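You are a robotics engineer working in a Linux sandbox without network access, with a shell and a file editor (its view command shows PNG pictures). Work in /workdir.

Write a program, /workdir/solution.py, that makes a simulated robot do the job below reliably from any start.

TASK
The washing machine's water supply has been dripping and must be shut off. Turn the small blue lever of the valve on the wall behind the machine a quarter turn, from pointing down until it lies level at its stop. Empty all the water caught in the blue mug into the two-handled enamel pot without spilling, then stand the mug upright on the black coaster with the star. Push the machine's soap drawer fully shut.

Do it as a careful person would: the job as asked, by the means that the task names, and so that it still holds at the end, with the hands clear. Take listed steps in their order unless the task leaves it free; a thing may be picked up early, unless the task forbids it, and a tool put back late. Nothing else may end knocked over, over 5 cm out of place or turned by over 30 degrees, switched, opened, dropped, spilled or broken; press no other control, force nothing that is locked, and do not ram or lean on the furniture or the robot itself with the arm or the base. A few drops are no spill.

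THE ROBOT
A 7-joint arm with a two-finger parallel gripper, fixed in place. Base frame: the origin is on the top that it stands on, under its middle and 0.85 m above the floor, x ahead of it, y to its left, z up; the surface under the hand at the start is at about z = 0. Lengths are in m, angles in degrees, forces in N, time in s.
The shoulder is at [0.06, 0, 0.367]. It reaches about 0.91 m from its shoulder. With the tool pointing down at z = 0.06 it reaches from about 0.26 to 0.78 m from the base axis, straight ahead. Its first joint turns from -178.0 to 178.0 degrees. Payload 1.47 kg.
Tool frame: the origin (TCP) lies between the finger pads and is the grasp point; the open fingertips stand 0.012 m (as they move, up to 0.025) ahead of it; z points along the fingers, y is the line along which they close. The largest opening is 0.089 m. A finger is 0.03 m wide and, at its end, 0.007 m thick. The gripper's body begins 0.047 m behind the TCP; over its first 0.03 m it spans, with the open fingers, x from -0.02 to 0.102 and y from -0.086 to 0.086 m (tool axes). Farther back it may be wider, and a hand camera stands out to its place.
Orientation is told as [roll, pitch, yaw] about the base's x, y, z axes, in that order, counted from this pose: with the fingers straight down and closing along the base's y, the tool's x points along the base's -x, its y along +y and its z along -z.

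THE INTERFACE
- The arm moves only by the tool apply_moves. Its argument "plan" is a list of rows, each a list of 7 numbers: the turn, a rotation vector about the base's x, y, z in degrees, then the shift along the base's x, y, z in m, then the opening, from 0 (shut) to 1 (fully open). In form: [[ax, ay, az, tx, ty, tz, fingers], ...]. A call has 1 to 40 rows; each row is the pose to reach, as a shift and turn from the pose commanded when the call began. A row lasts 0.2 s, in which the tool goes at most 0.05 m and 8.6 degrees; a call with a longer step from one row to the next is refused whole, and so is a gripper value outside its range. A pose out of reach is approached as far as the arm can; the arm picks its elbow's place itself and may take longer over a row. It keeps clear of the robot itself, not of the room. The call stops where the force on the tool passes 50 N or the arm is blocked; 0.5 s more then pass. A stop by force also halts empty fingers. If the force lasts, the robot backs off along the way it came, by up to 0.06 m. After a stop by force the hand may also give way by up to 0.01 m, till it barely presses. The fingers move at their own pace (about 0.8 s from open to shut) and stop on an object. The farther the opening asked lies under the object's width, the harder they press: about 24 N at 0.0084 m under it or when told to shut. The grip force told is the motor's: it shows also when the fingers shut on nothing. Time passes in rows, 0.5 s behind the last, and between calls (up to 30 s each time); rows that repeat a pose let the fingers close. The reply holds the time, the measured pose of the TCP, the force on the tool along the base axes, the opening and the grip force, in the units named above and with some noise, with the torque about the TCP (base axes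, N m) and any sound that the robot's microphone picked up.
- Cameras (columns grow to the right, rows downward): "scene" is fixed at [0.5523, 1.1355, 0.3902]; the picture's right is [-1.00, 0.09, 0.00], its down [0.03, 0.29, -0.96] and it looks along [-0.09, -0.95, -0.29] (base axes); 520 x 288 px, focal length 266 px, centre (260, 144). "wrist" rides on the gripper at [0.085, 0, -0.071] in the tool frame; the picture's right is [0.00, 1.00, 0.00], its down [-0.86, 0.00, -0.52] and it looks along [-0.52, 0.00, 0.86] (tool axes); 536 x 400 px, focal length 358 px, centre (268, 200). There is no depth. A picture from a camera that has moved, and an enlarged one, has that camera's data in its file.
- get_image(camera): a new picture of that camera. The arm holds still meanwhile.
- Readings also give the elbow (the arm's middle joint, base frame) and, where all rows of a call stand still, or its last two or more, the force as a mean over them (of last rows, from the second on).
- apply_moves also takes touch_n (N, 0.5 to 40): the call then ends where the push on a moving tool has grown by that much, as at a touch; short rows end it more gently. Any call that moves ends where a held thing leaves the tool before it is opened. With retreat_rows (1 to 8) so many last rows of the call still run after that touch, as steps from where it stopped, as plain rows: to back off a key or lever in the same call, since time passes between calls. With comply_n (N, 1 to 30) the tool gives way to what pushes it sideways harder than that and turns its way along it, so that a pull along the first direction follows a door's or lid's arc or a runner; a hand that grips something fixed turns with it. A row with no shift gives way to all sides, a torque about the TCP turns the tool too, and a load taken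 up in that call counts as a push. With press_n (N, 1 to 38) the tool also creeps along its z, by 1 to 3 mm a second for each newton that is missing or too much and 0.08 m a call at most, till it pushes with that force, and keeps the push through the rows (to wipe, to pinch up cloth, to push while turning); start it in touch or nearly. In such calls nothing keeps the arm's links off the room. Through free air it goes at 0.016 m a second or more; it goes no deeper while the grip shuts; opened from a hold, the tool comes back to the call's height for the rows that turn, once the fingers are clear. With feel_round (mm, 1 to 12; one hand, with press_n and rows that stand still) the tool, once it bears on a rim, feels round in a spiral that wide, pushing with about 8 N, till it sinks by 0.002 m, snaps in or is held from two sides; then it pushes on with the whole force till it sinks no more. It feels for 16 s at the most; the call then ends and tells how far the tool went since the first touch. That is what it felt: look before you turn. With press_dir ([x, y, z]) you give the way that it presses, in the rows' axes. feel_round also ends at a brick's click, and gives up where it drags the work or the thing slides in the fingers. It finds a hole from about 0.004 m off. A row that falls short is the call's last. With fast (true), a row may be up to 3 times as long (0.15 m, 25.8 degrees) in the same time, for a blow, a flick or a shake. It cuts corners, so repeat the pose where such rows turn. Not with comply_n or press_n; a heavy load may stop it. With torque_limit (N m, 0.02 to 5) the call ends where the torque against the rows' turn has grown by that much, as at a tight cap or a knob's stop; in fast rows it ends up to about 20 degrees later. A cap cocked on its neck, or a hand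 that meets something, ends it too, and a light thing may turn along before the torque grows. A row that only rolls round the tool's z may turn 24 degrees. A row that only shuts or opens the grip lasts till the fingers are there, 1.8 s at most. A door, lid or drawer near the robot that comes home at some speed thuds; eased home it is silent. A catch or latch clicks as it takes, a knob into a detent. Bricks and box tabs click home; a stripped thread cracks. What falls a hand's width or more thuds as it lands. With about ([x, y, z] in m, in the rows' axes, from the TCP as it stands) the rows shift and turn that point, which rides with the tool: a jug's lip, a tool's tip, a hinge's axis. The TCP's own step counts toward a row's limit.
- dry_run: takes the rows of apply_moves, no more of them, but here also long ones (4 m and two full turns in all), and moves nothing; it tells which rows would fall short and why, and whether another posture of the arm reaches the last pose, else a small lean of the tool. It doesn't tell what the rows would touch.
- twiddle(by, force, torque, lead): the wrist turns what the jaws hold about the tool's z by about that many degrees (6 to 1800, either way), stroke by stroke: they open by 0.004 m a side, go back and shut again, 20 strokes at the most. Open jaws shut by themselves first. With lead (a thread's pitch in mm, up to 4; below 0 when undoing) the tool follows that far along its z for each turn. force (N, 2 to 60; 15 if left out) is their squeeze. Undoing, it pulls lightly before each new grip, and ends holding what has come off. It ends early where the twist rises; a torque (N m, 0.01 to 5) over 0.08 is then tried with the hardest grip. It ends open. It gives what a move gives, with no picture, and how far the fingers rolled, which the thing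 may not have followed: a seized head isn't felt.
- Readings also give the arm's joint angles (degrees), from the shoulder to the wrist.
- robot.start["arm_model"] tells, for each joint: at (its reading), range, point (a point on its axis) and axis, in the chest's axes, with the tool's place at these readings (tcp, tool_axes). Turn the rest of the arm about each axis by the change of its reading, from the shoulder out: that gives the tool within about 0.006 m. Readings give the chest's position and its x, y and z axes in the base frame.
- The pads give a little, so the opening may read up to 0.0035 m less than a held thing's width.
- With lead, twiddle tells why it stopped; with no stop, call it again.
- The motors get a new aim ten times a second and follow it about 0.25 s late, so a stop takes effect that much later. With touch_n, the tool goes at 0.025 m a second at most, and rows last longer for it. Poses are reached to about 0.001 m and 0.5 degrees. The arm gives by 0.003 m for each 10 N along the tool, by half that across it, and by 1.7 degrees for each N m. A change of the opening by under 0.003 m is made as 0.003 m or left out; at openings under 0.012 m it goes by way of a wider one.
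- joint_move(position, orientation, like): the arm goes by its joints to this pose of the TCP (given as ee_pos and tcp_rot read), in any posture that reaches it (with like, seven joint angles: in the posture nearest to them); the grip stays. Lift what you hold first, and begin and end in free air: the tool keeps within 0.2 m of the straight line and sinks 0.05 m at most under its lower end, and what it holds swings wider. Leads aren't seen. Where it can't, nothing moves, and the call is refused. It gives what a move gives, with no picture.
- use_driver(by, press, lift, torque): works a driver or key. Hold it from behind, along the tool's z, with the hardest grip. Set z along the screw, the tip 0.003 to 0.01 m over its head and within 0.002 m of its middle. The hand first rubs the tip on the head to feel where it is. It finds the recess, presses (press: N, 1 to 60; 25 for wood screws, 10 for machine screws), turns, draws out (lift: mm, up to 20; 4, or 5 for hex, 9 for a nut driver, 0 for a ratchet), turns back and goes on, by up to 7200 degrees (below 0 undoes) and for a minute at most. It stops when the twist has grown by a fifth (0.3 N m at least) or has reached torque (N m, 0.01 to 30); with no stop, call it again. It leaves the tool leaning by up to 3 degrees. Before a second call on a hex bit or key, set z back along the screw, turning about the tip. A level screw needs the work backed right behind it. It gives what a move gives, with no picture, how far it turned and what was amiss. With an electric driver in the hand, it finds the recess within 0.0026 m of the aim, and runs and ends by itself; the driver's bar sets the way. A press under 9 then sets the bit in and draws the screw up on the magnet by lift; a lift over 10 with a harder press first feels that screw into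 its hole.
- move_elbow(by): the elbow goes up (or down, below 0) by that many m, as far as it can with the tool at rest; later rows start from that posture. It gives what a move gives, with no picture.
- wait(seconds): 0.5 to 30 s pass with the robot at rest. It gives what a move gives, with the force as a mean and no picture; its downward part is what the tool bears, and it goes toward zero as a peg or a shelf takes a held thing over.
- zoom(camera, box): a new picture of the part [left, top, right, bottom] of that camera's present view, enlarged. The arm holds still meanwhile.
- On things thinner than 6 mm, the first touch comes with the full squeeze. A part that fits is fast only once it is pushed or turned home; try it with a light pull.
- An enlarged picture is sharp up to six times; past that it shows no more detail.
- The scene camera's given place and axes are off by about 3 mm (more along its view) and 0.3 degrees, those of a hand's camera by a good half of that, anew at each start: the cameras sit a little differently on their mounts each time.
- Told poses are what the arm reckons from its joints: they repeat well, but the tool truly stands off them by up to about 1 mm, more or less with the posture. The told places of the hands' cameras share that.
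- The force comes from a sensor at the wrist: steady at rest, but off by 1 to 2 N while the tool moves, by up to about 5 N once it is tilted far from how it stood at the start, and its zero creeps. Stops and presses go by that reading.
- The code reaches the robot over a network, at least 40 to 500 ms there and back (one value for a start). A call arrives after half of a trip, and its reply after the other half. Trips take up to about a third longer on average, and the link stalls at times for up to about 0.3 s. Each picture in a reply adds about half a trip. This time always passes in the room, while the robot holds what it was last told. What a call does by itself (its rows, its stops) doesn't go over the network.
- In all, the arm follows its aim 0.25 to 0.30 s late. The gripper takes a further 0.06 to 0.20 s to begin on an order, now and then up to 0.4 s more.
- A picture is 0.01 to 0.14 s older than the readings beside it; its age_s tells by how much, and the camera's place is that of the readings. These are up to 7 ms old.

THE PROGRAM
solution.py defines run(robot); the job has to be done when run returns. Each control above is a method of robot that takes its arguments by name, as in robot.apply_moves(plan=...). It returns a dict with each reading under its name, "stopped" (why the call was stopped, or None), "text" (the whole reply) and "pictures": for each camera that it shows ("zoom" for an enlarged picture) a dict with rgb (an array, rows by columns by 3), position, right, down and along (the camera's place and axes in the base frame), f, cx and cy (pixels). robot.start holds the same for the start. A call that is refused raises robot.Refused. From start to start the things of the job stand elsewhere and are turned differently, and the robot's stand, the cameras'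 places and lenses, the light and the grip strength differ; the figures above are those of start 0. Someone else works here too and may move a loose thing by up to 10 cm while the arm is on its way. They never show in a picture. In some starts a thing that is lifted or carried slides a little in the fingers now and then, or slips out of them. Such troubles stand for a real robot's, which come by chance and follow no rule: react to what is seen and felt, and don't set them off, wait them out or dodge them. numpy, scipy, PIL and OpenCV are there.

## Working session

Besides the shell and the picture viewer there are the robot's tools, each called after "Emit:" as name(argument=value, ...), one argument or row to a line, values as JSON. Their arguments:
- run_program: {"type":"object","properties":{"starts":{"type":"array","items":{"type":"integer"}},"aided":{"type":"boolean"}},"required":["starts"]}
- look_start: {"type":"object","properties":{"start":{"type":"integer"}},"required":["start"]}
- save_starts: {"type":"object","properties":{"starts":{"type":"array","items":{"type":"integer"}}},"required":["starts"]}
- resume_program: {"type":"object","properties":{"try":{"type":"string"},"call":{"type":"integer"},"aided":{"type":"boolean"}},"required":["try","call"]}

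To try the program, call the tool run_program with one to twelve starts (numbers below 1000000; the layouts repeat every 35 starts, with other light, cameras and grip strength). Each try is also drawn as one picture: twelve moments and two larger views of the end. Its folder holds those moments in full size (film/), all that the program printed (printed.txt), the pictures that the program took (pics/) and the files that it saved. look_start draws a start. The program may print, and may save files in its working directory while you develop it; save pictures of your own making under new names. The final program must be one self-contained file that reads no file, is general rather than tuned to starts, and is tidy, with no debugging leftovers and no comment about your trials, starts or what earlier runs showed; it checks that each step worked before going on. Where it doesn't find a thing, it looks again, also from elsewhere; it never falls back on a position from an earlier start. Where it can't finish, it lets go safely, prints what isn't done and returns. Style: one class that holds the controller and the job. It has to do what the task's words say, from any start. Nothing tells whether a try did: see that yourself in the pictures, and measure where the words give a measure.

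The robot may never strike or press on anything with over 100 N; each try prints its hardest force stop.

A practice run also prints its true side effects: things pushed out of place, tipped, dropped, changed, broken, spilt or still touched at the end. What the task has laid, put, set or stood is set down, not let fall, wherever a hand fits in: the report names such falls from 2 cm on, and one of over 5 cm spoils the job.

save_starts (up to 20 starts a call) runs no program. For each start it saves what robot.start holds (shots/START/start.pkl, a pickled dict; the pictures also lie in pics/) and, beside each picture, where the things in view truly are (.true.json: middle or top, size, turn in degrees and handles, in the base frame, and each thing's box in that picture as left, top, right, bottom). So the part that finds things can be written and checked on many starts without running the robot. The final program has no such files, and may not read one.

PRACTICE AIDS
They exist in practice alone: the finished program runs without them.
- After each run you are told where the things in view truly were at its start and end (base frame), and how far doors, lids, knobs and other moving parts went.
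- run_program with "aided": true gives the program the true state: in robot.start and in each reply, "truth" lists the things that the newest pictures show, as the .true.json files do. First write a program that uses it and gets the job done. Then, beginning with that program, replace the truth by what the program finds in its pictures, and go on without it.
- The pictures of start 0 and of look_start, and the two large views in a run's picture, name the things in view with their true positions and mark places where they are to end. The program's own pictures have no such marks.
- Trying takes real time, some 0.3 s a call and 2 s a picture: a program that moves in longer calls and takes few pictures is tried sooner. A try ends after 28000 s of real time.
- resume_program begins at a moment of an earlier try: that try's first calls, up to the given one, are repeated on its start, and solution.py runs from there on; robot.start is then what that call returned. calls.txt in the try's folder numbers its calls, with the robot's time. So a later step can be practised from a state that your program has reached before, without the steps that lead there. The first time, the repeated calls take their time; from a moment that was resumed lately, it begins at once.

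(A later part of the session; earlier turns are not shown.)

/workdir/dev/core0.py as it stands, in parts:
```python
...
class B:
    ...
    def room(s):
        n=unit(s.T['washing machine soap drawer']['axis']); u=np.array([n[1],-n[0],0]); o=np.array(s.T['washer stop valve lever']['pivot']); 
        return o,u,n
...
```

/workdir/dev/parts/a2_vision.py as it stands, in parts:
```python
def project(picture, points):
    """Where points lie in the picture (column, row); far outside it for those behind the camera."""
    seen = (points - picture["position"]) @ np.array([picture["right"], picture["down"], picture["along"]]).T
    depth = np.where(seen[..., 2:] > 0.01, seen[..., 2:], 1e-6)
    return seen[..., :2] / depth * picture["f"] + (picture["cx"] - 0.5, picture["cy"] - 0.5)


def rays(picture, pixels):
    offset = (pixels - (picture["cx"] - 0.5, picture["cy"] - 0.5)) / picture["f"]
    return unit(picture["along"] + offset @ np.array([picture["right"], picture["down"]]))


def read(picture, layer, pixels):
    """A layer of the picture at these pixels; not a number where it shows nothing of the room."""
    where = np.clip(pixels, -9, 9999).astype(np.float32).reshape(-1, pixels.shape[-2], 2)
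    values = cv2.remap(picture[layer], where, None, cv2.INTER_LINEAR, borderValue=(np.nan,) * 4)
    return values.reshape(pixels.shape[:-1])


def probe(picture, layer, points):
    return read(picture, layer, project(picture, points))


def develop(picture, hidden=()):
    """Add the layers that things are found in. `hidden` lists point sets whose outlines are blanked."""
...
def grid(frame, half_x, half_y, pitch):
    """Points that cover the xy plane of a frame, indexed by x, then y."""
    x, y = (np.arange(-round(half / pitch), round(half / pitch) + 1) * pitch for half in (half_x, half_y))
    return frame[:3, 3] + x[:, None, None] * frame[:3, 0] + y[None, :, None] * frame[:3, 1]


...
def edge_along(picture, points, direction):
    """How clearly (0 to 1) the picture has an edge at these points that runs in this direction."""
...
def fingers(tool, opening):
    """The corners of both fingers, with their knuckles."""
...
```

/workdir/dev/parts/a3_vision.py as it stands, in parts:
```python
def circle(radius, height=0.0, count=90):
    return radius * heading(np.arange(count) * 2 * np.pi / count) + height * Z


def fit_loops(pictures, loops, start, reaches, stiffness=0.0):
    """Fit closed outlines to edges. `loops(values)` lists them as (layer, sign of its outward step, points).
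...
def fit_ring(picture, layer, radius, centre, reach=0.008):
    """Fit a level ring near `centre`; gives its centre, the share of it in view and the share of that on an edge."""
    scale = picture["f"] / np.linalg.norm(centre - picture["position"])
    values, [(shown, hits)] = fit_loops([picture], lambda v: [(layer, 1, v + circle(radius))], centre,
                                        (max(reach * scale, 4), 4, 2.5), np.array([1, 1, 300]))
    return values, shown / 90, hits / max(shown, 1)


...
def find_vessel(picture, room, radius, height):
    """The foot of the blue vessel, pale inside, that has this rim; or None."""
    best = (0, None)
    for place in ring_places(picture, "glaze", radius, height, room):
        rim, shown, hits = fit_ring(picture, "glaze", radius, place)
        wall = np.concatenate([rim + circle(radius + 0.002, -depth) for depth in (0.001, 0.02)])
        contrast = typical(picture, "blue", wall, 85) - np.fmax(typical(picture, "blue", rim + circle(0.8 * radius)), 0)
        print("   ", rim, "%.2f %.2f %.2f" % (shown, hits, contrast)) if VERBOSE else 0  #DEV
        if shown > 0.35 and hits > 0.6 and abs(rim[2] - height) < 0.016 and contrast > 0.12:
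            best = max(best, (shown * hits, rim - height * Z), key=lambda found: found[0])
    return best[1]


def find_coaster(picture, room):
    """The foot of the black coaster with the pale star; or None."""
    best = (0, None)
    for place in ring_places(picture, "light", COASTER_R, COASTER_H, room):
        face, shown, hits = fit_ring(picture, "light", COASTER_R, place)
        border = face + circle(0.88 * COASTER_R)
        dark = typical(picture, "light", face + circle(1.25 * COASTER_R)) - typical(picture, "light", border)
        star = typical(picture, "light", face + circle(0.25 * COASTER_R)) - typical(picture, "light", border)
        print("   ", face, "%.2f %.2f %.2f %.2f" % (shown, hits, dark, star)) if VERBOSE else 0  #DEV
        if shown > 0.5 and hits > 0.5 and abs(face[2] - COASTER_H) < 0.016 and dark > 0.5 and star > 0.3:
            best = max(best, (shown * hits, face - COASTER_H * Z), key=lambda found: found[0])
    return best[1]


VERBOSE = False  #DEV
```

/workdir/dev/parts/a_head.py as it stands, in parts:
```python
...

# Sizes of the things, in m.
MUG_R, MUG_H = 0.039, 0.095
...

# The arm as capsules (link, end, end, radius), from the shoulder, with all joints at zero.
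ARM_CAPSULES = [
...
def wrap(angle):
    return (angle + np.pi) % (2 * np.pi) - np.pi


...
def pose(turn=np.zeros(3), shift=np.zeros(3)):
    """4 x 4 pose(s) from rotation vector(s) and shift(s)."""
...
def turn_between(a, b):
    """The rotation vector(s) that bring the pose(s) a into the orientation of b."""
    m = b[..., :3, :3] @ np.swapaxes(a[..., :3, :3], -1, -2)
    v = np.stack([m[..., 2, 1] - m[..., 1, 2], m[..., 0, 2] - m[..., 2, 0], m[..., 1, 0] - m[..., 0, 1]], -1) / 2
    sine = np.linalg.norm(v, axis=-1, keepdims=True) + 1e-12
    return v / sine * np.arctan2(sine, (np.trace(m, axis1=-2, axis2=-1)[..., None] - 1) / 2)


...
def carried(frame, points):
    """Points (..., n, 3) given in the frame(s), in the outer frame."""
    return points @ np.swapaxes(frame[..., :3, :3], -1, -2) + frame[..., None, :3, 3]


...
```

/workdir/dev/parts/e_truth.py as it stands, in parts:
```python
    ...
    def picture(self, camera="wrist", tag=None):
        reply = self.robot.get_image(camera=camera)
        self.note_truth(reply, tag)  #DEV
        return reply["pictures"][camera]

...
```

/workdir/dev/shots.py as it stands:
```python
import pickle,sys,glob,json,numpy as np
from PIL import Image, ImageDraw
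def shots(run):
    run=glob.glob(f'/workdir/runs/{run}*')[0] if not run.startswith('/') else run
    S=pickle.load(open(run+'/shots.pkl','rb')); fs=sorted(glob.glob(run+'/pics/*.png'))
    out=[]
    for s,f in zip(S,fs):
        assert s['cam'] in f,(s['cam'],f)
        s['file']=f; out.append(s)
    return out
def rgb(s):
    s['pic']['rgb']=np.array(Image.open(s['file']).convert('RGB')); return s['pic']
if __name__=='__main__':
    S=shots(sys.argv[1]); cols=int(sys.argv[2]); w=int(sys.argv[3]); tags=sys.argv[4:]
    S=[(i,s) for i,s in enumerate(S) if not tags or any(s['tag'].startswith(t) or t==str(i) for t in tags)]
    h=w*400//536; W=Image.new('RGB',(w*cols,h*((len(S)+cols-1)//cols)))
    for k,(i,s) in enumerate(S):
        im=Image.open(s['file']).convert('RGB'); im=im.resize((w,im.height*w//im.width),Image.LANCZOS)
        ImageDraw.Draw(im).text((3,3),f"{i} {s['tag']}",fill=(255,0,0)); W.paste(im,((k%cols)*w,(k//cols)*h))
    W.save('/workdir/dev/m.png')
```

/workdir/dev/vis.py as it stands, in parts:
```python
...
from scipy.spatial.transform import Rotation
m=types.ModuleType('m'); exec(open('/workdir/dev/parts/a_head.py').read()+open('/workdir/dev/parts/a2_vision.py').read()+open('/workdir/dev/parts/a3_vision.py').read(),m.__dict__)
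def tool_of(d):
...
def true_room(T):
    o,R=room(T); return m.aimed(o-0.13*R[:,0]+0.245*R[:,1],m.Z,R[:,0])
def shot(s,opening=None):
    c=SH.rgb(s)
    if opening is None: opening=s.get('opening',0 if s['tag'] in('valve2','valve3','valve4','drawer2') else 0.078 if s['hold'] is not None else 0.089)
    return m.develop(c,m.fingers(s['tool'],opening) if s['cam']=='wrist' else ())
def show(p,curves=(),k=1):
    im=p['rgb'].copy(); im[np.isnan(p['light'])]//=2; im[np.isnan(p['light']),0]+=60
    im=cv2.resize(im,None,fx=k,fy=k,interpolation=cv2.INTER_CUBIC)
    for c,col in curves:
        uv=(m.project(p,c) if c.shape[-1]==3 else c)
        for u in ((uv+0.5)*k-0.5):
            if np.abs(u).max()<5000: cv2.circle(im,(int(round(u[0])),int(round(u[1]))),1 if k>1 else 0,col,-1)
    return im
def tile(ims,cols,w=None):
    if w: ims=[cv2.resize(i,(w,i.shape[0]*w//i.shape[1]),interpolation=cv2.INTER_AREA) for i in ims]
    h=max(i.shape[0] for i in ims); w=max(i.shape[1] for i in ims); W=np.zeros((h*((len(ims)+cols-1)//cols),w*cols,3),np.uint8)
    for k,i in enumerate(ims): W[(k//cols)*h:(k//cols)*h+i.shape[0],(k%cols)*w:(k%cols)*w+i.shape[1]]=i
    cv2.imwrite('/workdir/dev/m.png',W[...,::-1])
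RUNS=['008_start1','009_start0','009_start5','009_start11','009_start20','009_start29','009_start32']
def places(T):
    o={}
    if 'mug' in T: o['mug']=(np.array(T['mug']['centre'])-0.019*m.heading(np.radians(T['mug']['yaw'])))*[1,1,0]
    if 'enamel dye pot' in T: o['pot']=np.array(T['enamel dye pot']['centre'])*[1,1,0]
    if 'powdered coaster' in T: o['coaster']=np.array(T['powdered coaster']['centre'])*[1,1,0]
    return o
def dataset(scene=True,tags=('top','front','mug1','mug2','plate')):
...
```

View /workdir/dev/m.png

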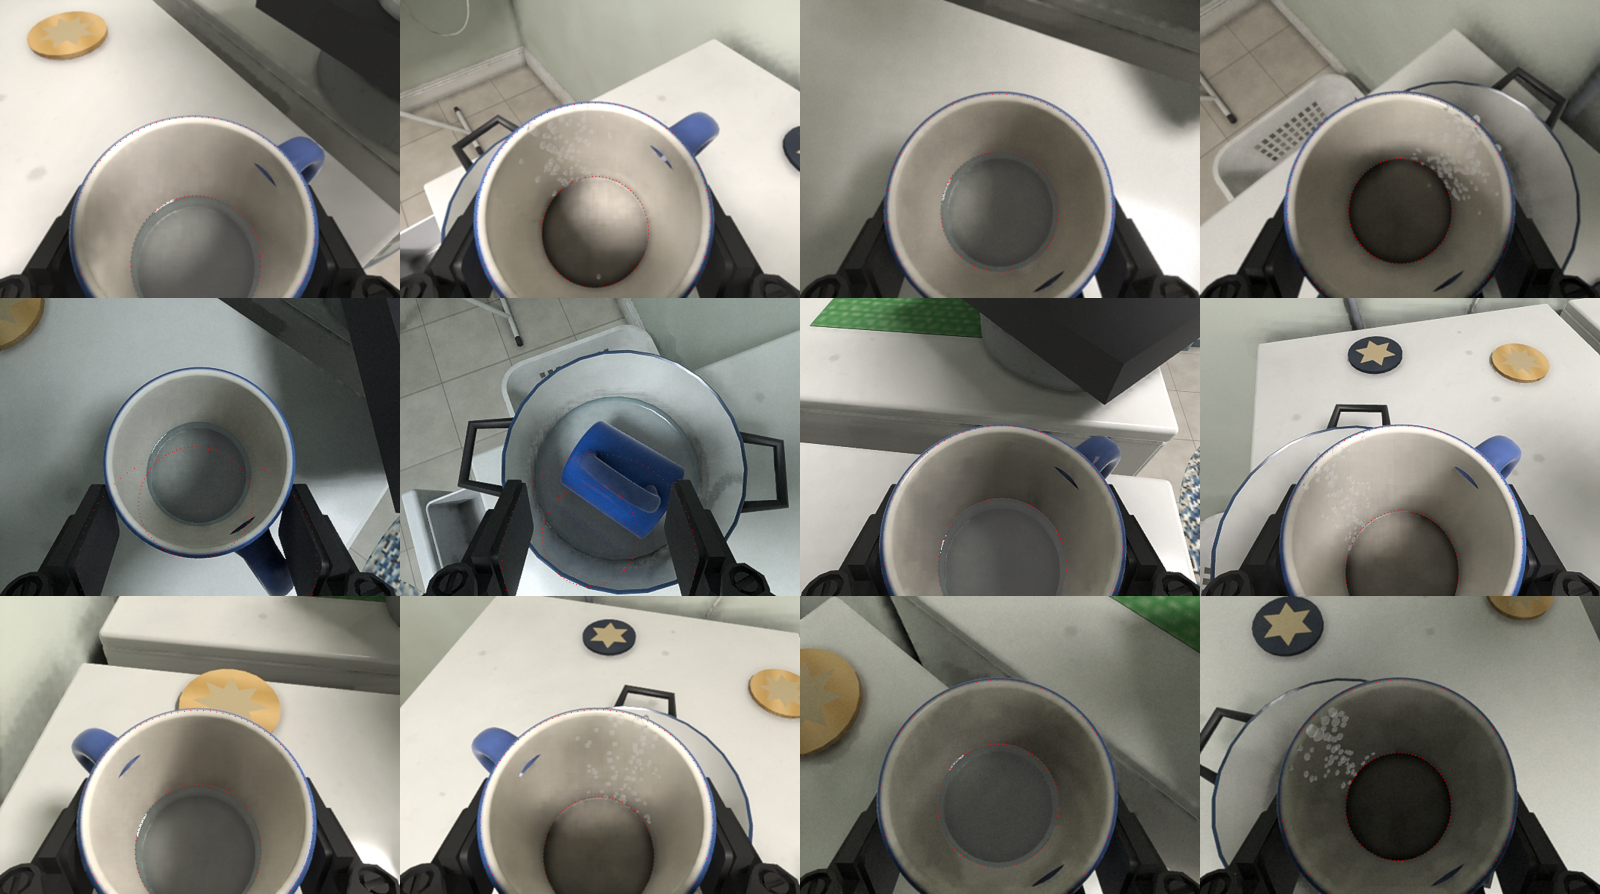

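```bash
cd /workdir/dev; cat > t_lev.py <<'E'
from vis import *
from scipy import optimize, ndimage
D=m.circle(1,count=24)[:,:2]
def blob(p,at):
    b=np.nan_to_num(p['blue']); lab,n=ndimage.label(b>0.3); u=m.project(p,at).round().astype(int); k=lab[u[1],u[0]]
    lvl=np.median(b[lab==k])/2
    big=cv2.resize(b,None,fx=3,fy=3,interpolation=cv2.INTER_LINEAR); lab,n=ndimage.label(big>lvl); k=lab[u[1]*3+1,u[0]*3+1]
    pts=(np.argwhere(lab==k)[:,::-1]-1)/3
    return (pts@D.T).max(0)+0.15,lvl
data=[]
for run in RUNS:
    S=SH.shots(run); T=S[0]['truth']; R=true_room(T); piv=np.array(T['washer stop valve lever']['pivot'])
    for s in S:
        if s['tag'] in('valve1','valve2','valve4') and not(run.endswith('20') and s['tag']=='valve4'):
            a=np.radians(s['truth']['washer stop valve lever']['now']); F=m.pose(shift=piv)@m.pose(-a*R[:3,1])@m.pose(R[:3,2]*np.arctan2(R[1,0],R[0,0]))
            p=shot(s); sup,l=blob(p,m.carried(F,np.array([[0,0,-0.024]]))[0]); data.append((run,s['tag'],p,F,sup,l,a))
def res(v,d):
    w,y0,y1,z0,z1,r=v; C=np.array([(x,y,z) for x in(-w,w) for y in(y0,y1) for z in (z0,z1)]); P=m.carried(d[3],C); dist=(P-d[2]['position'])@d[2]['along']
    return (m.project(d[2],P)@D.T+(r*d[2]['f']/dist)[:,None]).max(0)-d[4]
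def full(x): # per-picture pixel shift is free
    out=[]
    for d in data:
        e=res(x,d); sh=np.linalg.lstsq(D,e,rcond=None)[0]; out+= [e-D@sh, sh*0.3]
    return np.concatenate(out)
r=optimize.least_squares(full,[0.005,-0.002,0.002,-0.052,0.004,0.003],x_scale=0.001,loss='soft_l1'); print(r.x,np.abs(r.fun).mean())
for d in data: e=res(r.x,d); sh=np.linalg.lstsq(D,e,rcond=None)[0]; print(d[0],d[1],np.degrees(d[6]),d[5].round(2),sh.round(1),np.abs(e-D@sh).max().round(1))
E
python3 t_lev.py
```

```text
[ 0.0055  0.0002  0.0032 -0.0567  0.0081  0.0031] 0.5229792171097232
008_start1 valve1 0.0 0.43 [3.3 4.1] 0.7
008_start1 valve2 0.0 0.4 [5.2 1.5] 0.9
008_start1 valve4 90.0 0.45 [1.4 3.1] 0.3
009_start0 valve1 0.0 0.44 [ 0.4 -0.2] 1.2
009_start0 valve2 0.0 0.45 [ 1.3 -5. ] 2.4
009_start0 valve4 90.0 0.45 [-3.1 -0.8] 1.6
009_start5 valve1 0.0 0.41 [ 1.4 -0.4] 0.8
009_start5 valve2 0.0 0.43 [ 0.7 -2.3] 1.1
009_start5 valve4 90.0 0.45 [ 0.4 -0.8] 1.7
009_start11 valve1 0.0 0.43 [-2.2 -3.8] 0.8
009_start11 valve2 0.0 0.44 [-5.5  1.6] 0.9
009_start11 valve4 90.0 0.45 [1.1 1.6] 1.6
009_start20 valve1 0.0 0.43 [0.3 1.5] 0.8
009_start20 valve2 0.0 0.41 [4.4 3.9] 0.8
009_start29 valve1 0.0 0.44 [-1.7  0.5] 0.6
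009_start29 valve2 0.0 0.4 [ 0.5 -1. ] 1.1
009_start29 valve4 90.0 0.44 [-3.2  2.4] 0.7
009_start32 valve1 0.0 0.42 [ 0.8 -1.3] 1.2
009_start32 valve2 0.0 0.43 [-4.9  2. ] 2.4
009_start32 valve4 90.0 0.44 [-2.   1.7] 1.8
```

```bash
cd /workdir/dev; cat > t_dr.py <<'E'
from vis import *
ims=[]
for run in RUNS:
    for s in SH.shots(run):
        if s['tag'] in('front','drawer1','drawer3') and run[9:] in ('0','5','11','20','29'):
            R=true_room(s['truth']); p=shot(s); F=m.pose(shift=0.007*R[:3,1]-0.025*m.Z)@R@m.pose(shift=[0.1,0.33,0])
            uv=m.project(p,m.grid(F,0.25,0.15,0.001)).astype(np.float32); im=cv2.remap(p['rgb'],uv,None,cv2.INTER_LINEAR).transpose(1,0,2).copy()
            for y in (0.275,0.325,0.375,0.425): im[int((y-0.18)*1000),::6]=(255,0,0)
            for x in (0,0.1,0.2,0.3): im[::6,int((x+0.15)*1000)]=(255,0,0)
            cv2.putText(im,run[9:]+s['tag']+str((np.linalg.inv(R)@[*p['position'],1])[:3].round(2)),(3,14),0,0.45,(255,0,0)); ims.append(im)
tile(ims,3)
E
python3 t_dr.py
```

```text
(no output)
```

View /workdir/dev/m.png

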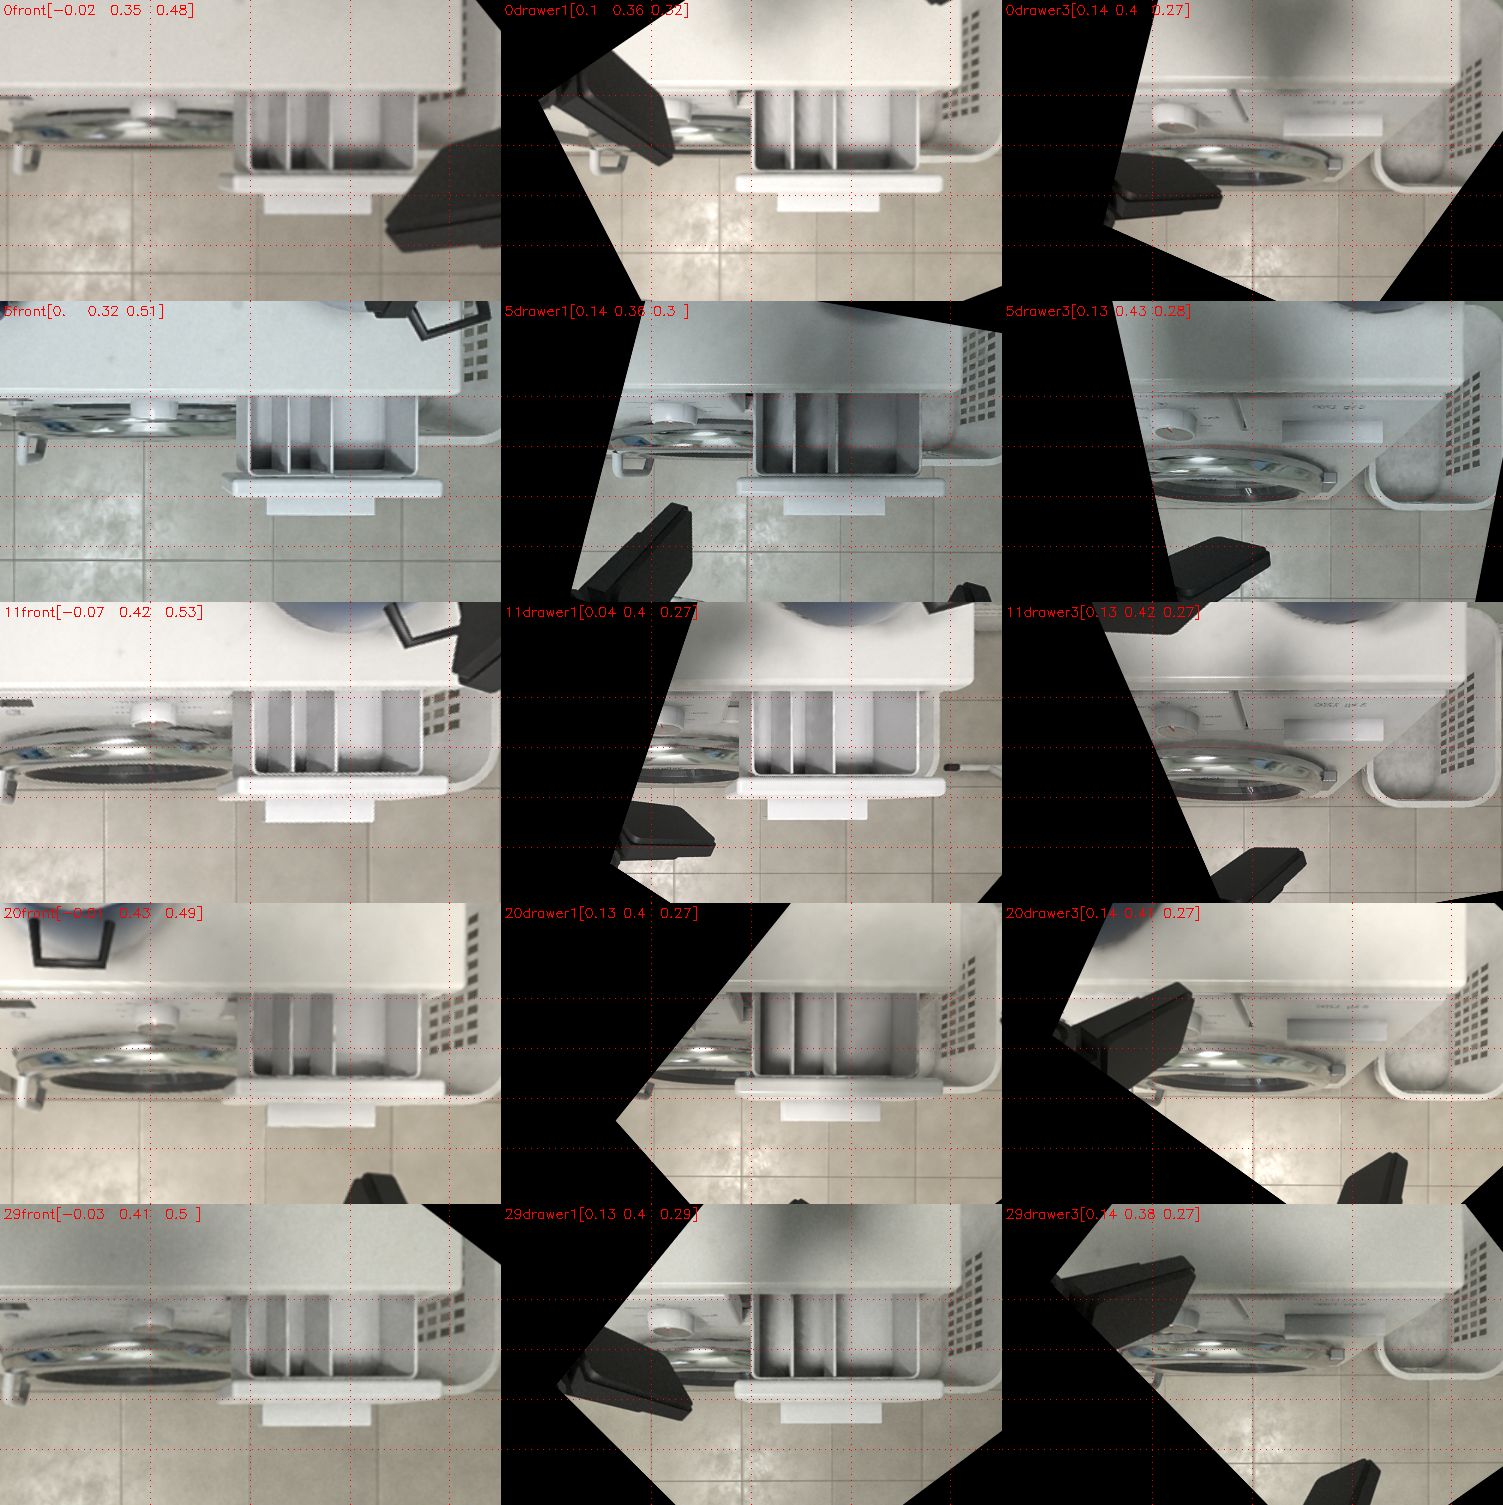

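```bash
cd /workdir/dev; python3 - <<'E'
s=open('parts/a_head.py').read()
a=s.index('# Sizes of the things'); b=s.index('# The arm as capsules')
s=s[:a]+'''# Sizes of the things, in m. A rim's radius is that of the line where the blue glaze begins.
MUG_R, MUG_H, MUG_RIM, MUG_BORE, MUG_FLOOR = 0.039, 0.095, 0.0377, 0.0335, 0.008
MUG_EAR = np.array([(0.05, 0, 0.08), (0.061, 0, 0.076), (0.069, 0, 0.066), (0.071, 0, 0.053), (0.065, 0, 0.038)])
POT_R, POT_H, POT_RIM, POT_EAR = 0.0945, 0.1, 0.0933, 0.132
COASTER_R, COASTER_H = 0.048, 0.008
TOP_WIDTH, TOP_DEPTH = 0.6, 0.55
LEVER_REACH, LEVER_HEEL, LEVER_WIDTH, LEVER_THICKNESS, LEVER_ROUND = 0.06, 0.011, 0.017, 0.009, 0.003
PANEL_WIDTH, PANEL_THICKNESS, PANEL_DROP = 0.206, 0.017, 0.025   # the drawer's front; its drop below the top
DRAWER_WALLS = (-0.085, -0.046, -0.003, 0.08)                    # across the drawer, from the panel's middle

'''+s[b:]
open('parts/a_head.py','w').write(s)
s=open('parts/a3_vision.py').read()
s=s.replace('''    return values, shown / 90, hits / max(shown, 1)
''','''    sight = values - picture["position"]
    level = values + sight * (centre[2] - values[2]) / sight[2]
    fits = abs(values[2] - centre[2]) < 0.004 + 0.03 * np.linalg.norm(sight)
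    return level, shown / 90, fits * hits / max(shown, 1)
''').replace('''Fit a level ring near `centre`; gives its centre, the share of it in view and the share of that on an edge.''','''Fit a level ring at the height of `centre`; gives its middle, its share in view and that share's fit.''')
s=s.replace(' and abs(rim[2] - height) < 0.016','').replace(' and abs(face[2] - COASTER_H) < 0.016','')
s=s.replace('''VERBOSE = False  #DEV''','''def best_turn(picture, foot, layer, sign, points, aside):
    """The turn about `foot` at which the points stand out most from both their neighbours, and by how much."""
    angles = np.radians(np.arange(-180, 180, 2.0))
    frames = pose(Z * angles[:, None], foot)
    on, left, right = (sign * probe(picture, layer, carried(frames, points + s * aside)) for s in (0, 1, -1))
    score = np.nan_to_num(np.clip(on - np.maximum(left, right), 0, 0.5)).mean(1)
    score = ndimage.gaussian_filter1d(score, 1.5, mode="wrap")
    return angles[score.argmax()], score.max()


def find_mug_handle(picture, foot):
    yaw, contrast = best_turn(picture, foot, "blue", 1, MUG_EAR[:4], 0.014 * Y)
    print("   mug handle %.2f" % contrast) if VERBOSE else 0  #DEV
    return yaw if contrast > 0.15 else None


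def find_pot_handles(picture, foot):
    bars = np.array([(x, y, POT_H - 0.012) for x in (-POT_EAR, POT_EAR) for y in np.linspace(-0.02, 0.02, 7)])
    yaw, contrast = best_turn(picture, foot, "light", -1, bars, 0.011 * X)
    print("   pot handle %.2f" % contrast) if VERBOSE else 0  #DEV
    return yaw if contrast > 0.15 else None


def fit_held_mug(picture, frame):
    """The mug's pose near `frame`, from its rim and the ring of its floor or water, and that ring's height."""
    def moved(values):
        return frame @ pose([*values[3:5], 0], values[:3] + MUG_H * Z) @ pose(shift=-MUG_H * Z)

    def rings(values):
        sizes = [(1, MUG_RIM, MUG_H)] + [(-1, MUG_BORE, level) for level in values[5:]]
        return [("glaze", sign, carried(moved(values), circle(radius, height))) for sign, radius, height in sizes]

    for shift in [np.zeros(3)] + [s * axis for s in (0.012, -0.012, 0.024, -0.024) for axis in (X, Z)]:
        rim, [(shown, hits)] = fit_loops([picture], rings, [*shift, 0, 0], (45, 15, 5), np.array([10, 10, 10, 100, 20]))
        if hits > max(0.8 * shown, 35):
            break
    else:
        return None, None
    fits = [fit_loops([picture], rings, [*rim, level], (25, 10, 5, 3), np.array([10, 10, 10, 5, 5, 5]))
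            for level in np.arange(MUG_FLOOR, MUG_H - 0.01, 0.018)]
    good = [values for values, (lip, inner) in fits if lip[1] > 0.85 * hits and inner[1] > max(0.5 * inner[0], 25)]
    print("   ", [(round(v[5], 3), int(a[1]), int(b[1]), int(b[0])) for v, (a, b) in fits]) if VERBOSE else 0  #DEV
    values = max(good, key=lambda v: v[5], default=None)
    return (moved(rim), None) if values is None else (moved(values), values[5])


def lever_frame(room, pivot, angle):
    """The lever's pose: it hangs along -z at the angle 0 and turns clockwise, as seen from the room."""
    return pose(shift=pivot - room[:3, 3]) @ room @ pose(-angle * Y)


def find_lever(picture, room, angle=0.0, near=None):
    """The pivot and the angle of the small blue lever on the wall; or None."""
    core = np.array([(x, y, z) for x in (LEVER_ROUND - LEVER_WIDTH / 2, LEVER_WIDTH / 2 - LEVER_ROUND)
                     for y in (LEVER_ROUND - LEVER_THICKNESS, -LEVER_ROUND)
                     for z in (LEVER_ROUND - LEVER_REACH, LEVER_HEEL - LEVER_ROUND)])
    sides = circle(1, count=24)[:, :2].T
    out, wall = room[:3, 1], room[:3, 3] - TOP_DEPTH / 2 * room[:3, 1]
    blue = np.nan_to_num(picture["blue"])
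    blobs, _ = ndimage.label(blue > 0.22)
    best = (1, None)
    for index, box in enumerate(ndimage.find_objects(blobs), 1):
        inside = blobs[box] == index
        inside &= blue[box] > np.percentile(blue[box][inside], 70) / 2
        pixels = np.argwhere(inside)[:, ::-1] + (box[1].start, box[0].start)
        sight = rays(picture, pixels.mean(0))
        distance = (wall + 0.025 * out - picture["position"]) @ out / (sight @ out)
        middle, scale = picture["position"] + distance * sight, picture["f"] / distance
        if (len(pixels) < 8 or distance < 0 or not 0.25 < len(pixels) / scale ** 2 / (LEVER_REACH * LEVER_WIDTH) < 4
                or middle[2] < MUG_H / 2 or abs((middle - wall) @ room[:3, 0]) > TOP_WIDTH):
            continue
        extent = (pixels @ sides).max(0) + 0.2
        guess = middle - carried(lever_frame(room, np.zeros(3), angle), core).mean(0) if near is None else near

        def misses(values):
            corners = carried(lever_frame(room, values[:3], values[3]), core)
            bulge = LEVER_ROUND * picture["f"] / ((corners - picture["position"]) @ picture["along"])
            return np.r_[(project(picture, corners) @ sides + bulge[:, None]).max(0) - extent,
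                         (values[:3] - guess) @ out * 100]

        fit = optimize.least_squares(misses, [*guess, angle], loss="soft_l1", x_scale=[1, 1, 1, 20])
        error = np.abs(fit.fun[:-1]).mean() / (0.7 + 0.0012 * scale)
        print("   ", fit.x, "%.2f" % error, len(pixels)) if VERBOSE else 0  #DEV
        if error < best[0] and np.linalg.norm(fit.x[:3] - guess) < 0.04 and (near is not None or abs(fit.x[3]) < 0.4):
            best = error, (fit.x[:3], fit.x[3])
    return best[1]


def find_drawer(picture, room):
    """The middle of the upper edge of the open soap drawer's face, by the edges of its panel and walls; or None."""
    pitch = 0.001
    points = grid(room @ pose(shift=(0, TOP_DEPTH / 2 + 0.1, -PANEL_DROP)), TOP_WIDTH / 2 + 0.03, 0.16, pitch)
    across, along = (cv2.dilate(np.nan_to_num(edge_along(picture, points, room[:3, axis])), np.ones((3, 3)))
                     for axis in (0, 1))

    def line(edges, x, y, width, length):
        mean = cv2.blur(edges, (max(round(length / pitch), 1), max(round(width / pitch), 1)))
        return np.roll(mean, (-round(x / pitch), -round(y / pitch)), (0, 1))

    parts = [line(across, s * 0.08, 0, 0.04, 0) for s in (-1, 1)]
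    parts += [line(across, 0, -PANEL_THICKNESS - 0.005, 0.16, 0), line(along, PANEL_WIDTH / 2, -0.008, 0, 0.01)]
    parts += [line(along, x, -0.04, 0, 0.025) for x in DRAWER_WALLS]
    score = np.mean(parts, 0) - line(along, 0.04, -0.008, 0.1, 0.006) / 2 - line(across, 0.04, -0.04, 0.05, 0.01) / 2
    score[:130], score[-130:], score[:, :90] = 0, 0, 0
    i = np.unravel_index(score.argmax(), score.shape)
    print("    drawer %.2f" % score[i], (points[i] - room[:3, 3]) @ room[:3, :3], np.array([p[i] for p in parts]).round(1)) if VERBOSE else 0  #DEV
    return points[i] if score[i] > 0.6 else None


VERBOSE = False  #DEV''')
open('parts/a3_vision.py','w').write(s)
E
cat > t_lev.py <<'E'
from vis import *
E={}
for name,p,T,R in dataset(True,('valve','top','front')):
    L=T['washer stop valve lever']; piv=np.array(L['pivot'])+0.006*R[:3,1]; a=np.radians(L['now'])
    vis=np.isfinite(m.probe(p,'light',piv+np.array([[0,0,0.01],[0,0,-0.06],[0.02,0,-0.03],[-0.02,0,-0.03]]))).all()
    if a>0.1 and 'valve' not in name: continue
    g=m.find_lever(p,R) if a<0.1 else m.find_lever(p,R,1.4,piv)
    if g is None:
        if vis: print(name,'miss')
    else:
        e=(g[0]-piv)@R[:3,:3]*1000
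        if name[-1]=='s' and np.abs(e).max()<25: E.setdefault('s',[]).append([*e,np.degrees(g[1])])
        else: print(name,vis,e.round(1),np.degrees([g[1],a]).round(1))
print(np.mean(E['s'],0),np.std(E['s'],0),len(E['s']))
E
python3 t_lev.py
```

```text
0s True [-22.  -26.8  -9.9] [-0.1  0. ]
3s miss
3w True [ 2.1 -7.4 -5. ] [-0.1  0. ]
6s miss
7s miss
9w True [ 1.2 -0.4  2.5] [0.7 0. ]
11s miss
12s miss
16s miss
19s miss
21w True [ 4.2 -8.  -7. ] [-0.2  0. ]
22w False [  9.9 -15.8 -18.7] [-2.9  0. ]
23s miss
25s miss
26s miss
29s miss
30w False [ 10.2 -14.9 -17.5] [0.5 0. ]
35w True [ 2.9 -3.  -5.5] [0. 0.]
37s miss
39s True [-31.7 -14.6 -18. ] [-2.  0.]
1/3valve1 True [-1.7 -4.  -0. ] [0.1 0. ]
1/4valve2 True [-0.  -0.6 -2.1] [0. 0.]
1/5valve3 False [ 0.9  0.3 -1.9] [0.8 0. ]
1/6valve4 True [ 0.6 -0.8  1. ] [90. 90.]
0/5valve1 True [ 2.3 -5.3 -1.6] [-0.1  0. ]
0/6valve2 True [-3.7 -2.7 -0.3] [-0.  0.]
0/7valve3 False [-2.5 -1.8  0.5] [0.4 0. ]
0/8valve4 False [-1.2 -2.4 -1.3] [89.8 90. ]
5/5valve1 True [-0.3 -0.1  1.1] [0.1 0. ]
5/6valve2 True [-0.7  1.1  0.2] [-0.2  0. ]
5/7valve3 False [-0.   1.7  0.3] [0.3 0. ]
5/8valve4 False [-0.2  1.5  0.5] [89.5 90. ]
11/5valve1 True [ 3.4 -2.1  1.7] [0.3 0. ]
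11/6valve2 True [ 0.7 -1.3  2.2] [0.1 0. ]
11/7valve3 False [ 1.2 -0.7  2.1] [0.8 0. ]
11/8valve4 False [ 0.6 -0.4  0.4] [89.8 90. ]
20/5valve1 True [ 1.3 -3.3 -0.8] [-0.5  0. ]
20/6valve2 True [ 1.1 -1.3 -2. ] [-0.2  0. ]
20/7valve3 False [ 1.8  0.1 -1.9] [0.5 0. ]
20/8valve4 False [-0.6 -2.9 -0.1] [92. 89.]
29/5valve1 True [-0.2 -1.1  0.6] [-0.1  0. ]
29/6valve2 True [-0.9 -0.7  0.2] [0.1 0. ]
29/7valve3 False [ 0.1  0.7 -0.4] [0.9 0. ]
29/8valve4 False [-1.6 -0.5  1.1] [90.1 90. ]
32/5valve1 True [ 0.8 -0.4  1.2] [-0.2  0. ]
32/6valve2 True [1.8 1.8 2.2] [0.5 0. ]
32/7valve3 False [2.7 2.7 2. ] [1.2 0. ]
32/8valve4 False [-1.   2.2  2.1] [89.9 90. ]
[ -2.9639 -10.4522  -1.2557   2.2461] [8.9399 5.9856 4.346  2.1888] 26
```

```bash
cd /workdir/dev; cat > t_h.py <<'E'
from vis import *
A=[];B=[]
for name,p,T,R in dataset(False):
    P=places(T)
    f=m.find_vessel(p,R,m.MUG_RIM,m.MUG_H)
    if f is not None:
        y,c=m.best_turn(p,f,'blue',1,m.MUG_EAR[:4],0.014*m.Y); e=np.degrees(m.wrap(y-np.radians(T['mug']['yaw']))); A.append((round(c,2),round(e),name))
    f=m.find_vessel(p,R,m.POT_RIM,m.POT_H)
    if f is not None:
        row=[]
        for r,z in ((0.132,0.088),(0.129,0.088),(0.132,0.08),(0.132,0.094)):
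            bars=np.array([(x,y,z) for x in(-r,r) for y in np.linspace(-.02,.02,7)])
            y,c=m.best_turn(p,f,'light',-1,bars,0.011*m.X); e=np.degrees(m.wrap(2*(y-np.radians(T['enamel dye pot']['yaw'])))/2); row+=[round(float(c),2),round(e)]
        B.append(row)
print(' '.join('%.2f:%d'%a[:2]+(':'+a[2] if abs(a[1])>8 else '') for a in sorted(A))); B=np.array(B); print(B[:,::2].mean(0)); print(' '.join('%.2f:%d'%tuple(b[:2]) for b in sorted(B.tolist())))
m.VERBOSE=True
for run in RUNS:
    for s in SH.shots(run):
        if s['tag'] in('front','drawer1','drawer3'):
            R=true_room(s['truth']); R=m.pose(shift=0.007*R[:3,1])@R; print(run[9:],s['tag'],end=''); m.find_drawer(shot(s),R)
E
python3 t_h.py
```

```text
0.00:-75:36w 0.00:68:38w 0.00:127:11/2top1 0.01:-152:9w 0.02:-167:32/9top2 0.03:-162:20/2top1 0.05:-155:32/2top1 0.06:-50:5/2top1 0.08:-24:16w 0.08:5 0.10:3 0.14:1 0.16:-1 0.16:0 0.16:0 0.16:1 0.17:0 0.18:5 0.19:-4 0.19:1 0.20:0 0.20:0 0.20:1 0.22:-3 0.22:0 0.23:3 0.23:3 0.24:3 0.25:1 0.25:2 0.26:-3 0.26:0 0.26:2 0.28:3 0.31:3 0.32:0 0.32:2 0.34:0 0.36:-1 0.36:0 0.36:0 0.36:1 0.37:-1 0.37:-1 0.38:-2 0.38:1 0.39:0 0.40:0 0.43:-2 0.43:0 0.43:0 0.44:-1 0.44:-1 0.45:0
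[0.281  0.3231 0.2027 0.1658]
0.06:-6 0.08:10 0.09:-9 0.12:-1 0.13:-3 0.13:0 0.17:-2 0.18:5 0.19:-2 0.19:-1 0.19:1 0.20:1 0.21:-2 0.21:-1 0.21:1 0.22:0 0.22:0 0.22:1 0.22:2 0.23:-1 0.23:-1 0.23:-1 0.23:0 0.23:0 0.23:1 0.23:1 0.24:0 0.30:1 0.31:1 0.32:1 0.33:0 0.34:0 0.36:0 0.39:0 0.39:1 0.40:0 0.41:-1 0.42:0 0.43:1 0.43:1 0.44:0 0.44:0 0.44:1 0.45:-1 0.45:-1 0.45:-1 0.45:0 0.45:2
1 drawer1    drawer 0.66 [ 0.19   0.376 -0.025] [0.9 1.  1.  1.  1.  1.  1.  1. ]
1 drawer3    drawer 0.38 [ 0.2    0.381 -0.025] [1.  1.  0.5 0.  0.2 0.1 0.2 0.7]
0 front    drawer 0.56 [ 0.183  0.346 -0.025] [0.7 0.4 0.6 0.  1.  1.  1.  1. ]
0 drawer1    drawer 0.64 [ 0.19   0.358 -0.025] [1.  1.  0.6 0.1 1.  1.  1.  1. ]
0 drawer3    drawer 0.35 [ 0.086  0.328 -0.025] [0.7 0.8 0.4 0.  0.5 0.4 0.4 0.1]
5 front    drawer 0.69 [ 0.186  0.379 -0.025] [0.7 1.  1.  1.  1.  1.  1.  1. ]
5 drawer1    drawer 0.72 [ 0.191  0.376 -0.025] [0.9 1.  1.  1.  1.  1.  1.  0.9]
5 drawer3    drawer 0.34 [ 0.131  0.35  -0.025] [1.  0.2 0.7 0.4 0.4 0.3 1.  0.1]
11 front    drawer 0.72 [ 0.19   0.359 -0.025] [1.  0.9 0.7 0.  1.  1.  1.  1. ]
11 drawer1    drawer 0.77 [ 0.184  0.354 -0.025] [1.  1.  0.3 1.  1.  1.  1.  1. ]
11 drawer3    drawer 0.35 [ 0.17   0.386 -0.025] [1.  1.  0.6 0.  0.3 0.3 0.5 0.2]
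20 front    drawer 0.67 [ 0.187  0.36  -0.025] [1.  1.  0.5 0.1 1.  1.  1.  1. ]
20 drawer1    drawer 0.78 [ 0.188  0.368 -0.025] [0.9 0.4 0.5 0.9 1.  1.  1.  1. ]
20 drawer3    drawer 0.33 [ 0.196  0.376 -0.025] [1.  1.  0.5 0.  0.2 0.2 0.8 0.1]
29 front    drawer 0.71 [ 0.183  0.361 -0.025] [1.  1.  0.7 0.1 1.  1.  1.  1. ]
29 drawer1    drawer 0.72 [ 0.187  0.354 -0.025] [1.  1.  0.3 0.8 1.  1.  1.  1. ]
29 drawer3    drawer 0.35 [ 0.133  0.342 -0.025] [0.9 0.2 0.8 1.  0.5 0.  0.9 0.1]
32 front    drawer 0.63 [ 0.188  0.358 -0.025] [1.  1.  0.6 0.  1.  1.  1.  1. ]
```

```bash
cd /workdir/dev; python3 - <<'E'
s=open('parts/a3_vision.py').read()
a=s.index('    parts = [line(across, s * 0.08'); b=s.index('    score[:130]')
s=s[:a]+'''    parts = [line(across, s * 0.08, 0, 0.04, 0) for s in (-1, 1)]
    parts += [line(along, x, -PANEL_THICKNESS - 0.025, 0, 0.024) - line(along, x, -PANEL_THICKNESS / 2, 0, 0.012)
              for x in DRAWER_WALLS]
    score = np.mean(parts, 0)
'''+s[b:]
s=s.replace('contrast > 0.15 else None\n\n\ndef find_pot','contrast > 0.12 else None\n\n\ndef find_pot')
open('parts/a3_vision.py','w').write(s)
s=open('parts/a_head.py').read().replace('0.0933, 0.132','0.0933, 0.129'); open('parts/a_head.py','w').write(s)
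E
cat > t_h.py <<'E'
from vis import *
m.VERBOSE=True
for run in RUNS:
    for s in SH.shots(run):
        if s['tag'] in('front','drawer1','drawer3'):
            R=true_room(s['truth']); R=m.pose(shift=0.007*R[:3,1])@R; print(run[9:],s['tag'],end=''); m.find_drawer(shot(s),R)
for run in RUNS:
    for s in SH.shots(run):
        if s['tag'] in('held1','held3') and s['cam']=='wrist':
            f0=s['tool']@np.linalg.inv(s['hold']); t=time.time(); F,l=m.fit_held_mug(m.develop(SH.rgb(s)),f0); print(run[9:],s['tag'],None if F is None else ((np.linalg.inv(f0)@F)[:3,3],np.degrees(m.turn_between(f0,F)).round(1),l),'%.1fs'%(time.time()-t))
E
python3 t_h.py | sed 's/np.float64//g'
```

```text
1 drawer1    drawer 0.99 [ 0.186  0.373 -0.025] [1. 1. 1. 1. 1. 1.]
1 drawer3    drawer 0.50 [ 0.128  0.38  -0.025] [1.  0.9 0.3 0.2 0.3 0.4]
0 front    drawer 0.81 [ 0.18   0.371 -0.025] [0.9 0.  1.  1.  1.  1. ]
0 drawer1    drawer 0.99 [ 0.185  0.371 -0.025] [1. 1. 1. 1. 1. 1.]
0 drawer3    drawer 0.47 [ 0.086  0.328 -0.025] [0.7 0.8 0.4 0.3 0.4 0.1]
5 front    drawer 0.98 [ 0.182  0.375 -0.025] [1. 1. 1. 1. 1. 1.]
5 drawer1    drawer 0.96 [ 0.189  0.374 -0.025] [0.9 1.  1.  0.9 1.  1. ]
5 drawer3    drawer 0.49 [ 0.131  0.337 -0.025] [1.  0.2 0.6 0.7 0.4 0. ]
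11 front    drawer 0.96 [ 0.186  0.376 -0.025] [0.8 1.  1.  1.  1.  1. ]
11 drawer1    drawer 0.98 [ 0.183  0.376 -0.025] [0.9 1.  1.  1.  1.  1. ]
11 drawer3    drawer 0.50 [ 0.142  0.386 -0.025] [ 1.   1.  -0.   0.2  0.2  0.6]
20 front    drawer 0.97 [ 0.185  0.38  -0.025] [0.9 1.  1.  1.  1.  1. ]
20 drawer1    drawer 0.94 [ 0.187  0.376 -0.025] [0.9 0.8 1.  1.  0.9 1. ]
20 drawer3    drawer 0.49 [ 0.141  0.376 -0.025] [1.  1.  0.3 0.2 0.2 0.3]
29 front    drawer 0.96 [ 0.181  0.379 -0.025] [0.9 1.  1.  1.  1.  1. ]
29 drawer1    drawer 0.98 [ 0.19   0.377 -0.025] [1. 1. 1. 1. 1. 1.]
29 drawer3    drawer 0.49 [ 0.177  0.351 -0.025] [ 1.   0.9 -0.   0.7  0.1  0.2]
32 front    drawer 0.96 [ 0.185  0.371 -0.025] [0.9 1.  1.  1.  1.  1. ]
    [((0.031), 67, 57, 63), ((0.031), 67, 57, 63), ((0.031), 67, 57, 63), ((0.031), 67, 57, 63), ((0.101), 67, 27, 73)]
1 held1 (array([0.0009, 0.002 , 0.0031]), array([ 0.4, -0.6,  0. ]), (0.030673058227222133)) 0.3s
    [((0.008), 69, 59, 90), ((0.008), 69, 59, 90), ((0.008), 68, 59, 90), ((0.008), 69, 59, 90), ((0.098), 56, 48, 69)]
1 held3 (array([0.0234, 0.0021, 0.0049]), array([ -6.9, -10.9,   0.1]), (0.008038420782967064)) 0.3s
    [((0.031), 73, 85, 90), ((0.031), 73, 85, 90), ((0.031), 73, 85, 90), ((0.031), 73, 85, 90), ((0.099), 71, 66, 75)]
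0 held1 (array([ 0.02  ,  0.002 , -0.0016]), array([-5.5,  0.2,  0. ]), (0.09918228053922745)) 0.3s
    [((0.008), 73, 89, 90), ((0.008), 73, 89, 90), ((0.008), 73, 88, 90), ((0.008), 73, 89, 90), ((0.098), 73, 29, 77)]
0 held3 (array([ 0.0139,  0.0001, -0.002 ]), array([-0.3, -0.9, -0. ]), (0.008084407279036272)) 0.3s
    [((0.031), 90, 85, 90), ((0.031), 90, 85, 90), ((0.031), 90, 86, 90), ((0.031), 90, 85, 90), ((0.1), 90, 87, 90)]
5 held1 (array([ 0.0427,  0.0016, -0.017 ]), array([-9.4, -0.3, -0.1]), (0.10024202090525876)) 0.5s
5 held3 None 0.5s
    [((0.03), 63, 37, 61), ((0.03), 63, 37, 61), ((0.03), 63, 37, 61), ((0.03), 63, 37, 61), ((0.085), 63, 6, 65)]
11 held1 (array([-0.0036, -0.0012, -0.    ]), array([-0.1, -0.4,  0. ]), (0.03034836668634779)) 0.2s
    [((0.008), 63, 38, 59), ((0.008), 62, 38, 59), ((0.008), 63, 38, 59), ((0.008), 63, 38, 59), ((0.102), 63, 25, 67)]
11 held3 (array([-0.0025, -0.0003, -0.0002]), array([0.1, 0.3, 0. ]), (0.008274166374175006)) 0.3s
    [((0.031), 69, 61, 67), ((0.031), 69, 61, 67), ((0.031), 69, 61, 67), ((0.031), 69, 61, 67), ((0.102), 69, 33, 73)]
20 held1 (array([ 0.0028, -0.0001,  0.0011]), array([-0.2, -0.5, -0. ]), (0.030727151390465553)) 0.3s
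    [((0.009), 69, 42, 67), ((0.009), 69, 42, 67), ((0.009), 69, 42, 67), ((0.009), 69, 42, 67), ((0.102), 69, 30, 73)]
20 held3 (array([0.0036, 0.0013, 0.0011]), array([-0.2,  0.3, -0. ]), (0.008704366019198568)) 0.3s
    [((0.031), 73, 66, 90), ((0.031), 73, 66, 90), ((0.031), 73, 66, 90), ((0.031), 73, 66, 90), ((0.099), 70, 54, 75)]
29 held1 (array([0.0264, 0.0029, 0.0036]), array([-1.8,  8.3,  0. ]), (0.09915498397544574)) 0.3s
    [((0.008), 71, 89, 90), ((0.008), 72, 89, 90), ((0.008), 72, 89, 90), ((0.041), 71, 16, 90), ((0.088), 73, 10, 87)]
29 held3 (array([ 0.0149, -0.0005,  0.0025]), array([-0.1,  0. ,  0. ]), (0.008140725397723503)) 0.3s
```

```bash
cd /workdir/dev; python3 - <<'E'
s=open('parts/a3_vision.py').read()
s=s.replace("if lip[1] > 0.85 * hits and inner[1] > max(0.5 * inner[0], 25)]","\n            if lip[1] > 0.85 * hits and inner[1] > max(0.4 * inner[0], 20) and values[5] < MUG_H - 0.012]").replace("in fits \n","in fits\n")
s=s.replace("np.arange(MUG_FLOOR, MUG_H - 0.01, 0.018)","np.arange(MUG_FLOOR, MUG_H - 0.02, 0.018)")
s=s.replace("score[i] > 0.6 else","score[i] > 0.7 else").replace("shown > 0.35 and hits > 0.6","shown > 0.25 and hits > 0.7")
s=s.replace('''def best_turn(''','''def mug_outline(frame):
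    return carried(frame, np.concatenate([circle(MUG_R + 0.001, height, 24) for height in (0, MUG_H)]))


def best_turn(''')
open('parts/a3_vision.py','w').write(s)
E
cat > t_pp.py <<'E'
from vis import *
ims=[]
for run in RUNS:
    S=[s for s in SH.shots(run) if s['cam']=='wrist' and s['tag'] in('held2','pour')][:3]
    if run.endswith('t5'): continue
    for s in S:
        R=true_room(s['truth']); R=m.pose(shift=0.007*R[:3,1])@R
        F,l=m.fit_held_mug(m.develop(SH.rgb(s)),s['tool']@np.linalg.inv(s['hold']))
        p=m.develop(SH.rgb(s),m.fingers(s['tool'],0.078)+[m.mug_outline(F)]); P=places(s['truth'])
        g=m.find_vessel(p,R,m.POT_RIM,m.POT_H); a,b,c=m.fit_ring(p,'glaze',m.POT_RIM,P['pot']+0.1*m.Z)
        print(run[9:],s['tag'],l,None if g is None else (g-P['pot'])*1000,'|',(a-P['pot'])[:2]*1000,round(b,2),round(c,2)); ims.append(show(p,[(P['pot']+m.circle(m.POT_RIM,0.1),(255,0,0))]))
tile(ims,6,268)
E
python3 t_pp.py
```

```text
1 held2 0.030568707962902193 None | [2.2935 1.2258] 0.14 1.0
1 pour 0.023921809548031883 [0.7472 1.8345 0.    ] | [0.7439 1.8143] 0.29 0.85
1 pour 0.007110049478986278 None | [0.6898 3.0077] 0.18 1.0
0 held2 0.02917949385946246 None | [ 0.0017 -1.2827] 0.34 0.81
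0 pour 0.03029984708284488 [-1.1742 -0.0184  0.    ] | [-1.104  -0.0556] 0.27 1.0
0 pour 0.037749967535681786 None | [-1.1416 -0.2004] 0.11 1.0
11 held2 0.03060351403396134 None | [ 0.4145 -1.7164] 0.24 0.82
11 pour None [ 0.0489 -1.8442  0.    ] | [ 0.1683 -1.7734] 0.3 0.81
11 pour None [-0.5172 -2.4787  0.    ] | [-0.5015 -2.6229] 0.29 0.77
20 held2 0.02949034329208879 None | [ 4.0342 -1.8418] 0.21 0.95
20 pour 0.03738093510288004 [-0.447  -1.6263  0.    ] | [-0.4392 -1.6259] 0.52 0.87
20 pour None [-0.8959 -1.0694  0.    ] | [-0.8357 -1.044 ] 0.28 1.0
29 held2 0.028197159293910114 [-0.5518 -1.4452  0.    ] | [-0.5734 -1.5092] 0.31 0.89
29 pour 0.032208305160412586 None | [-0.6478 -1.1387] 0.24 1.0
29 pour 0.046514275269163866 None | [-0.7698 -1.5982] 0.1 1.0
```

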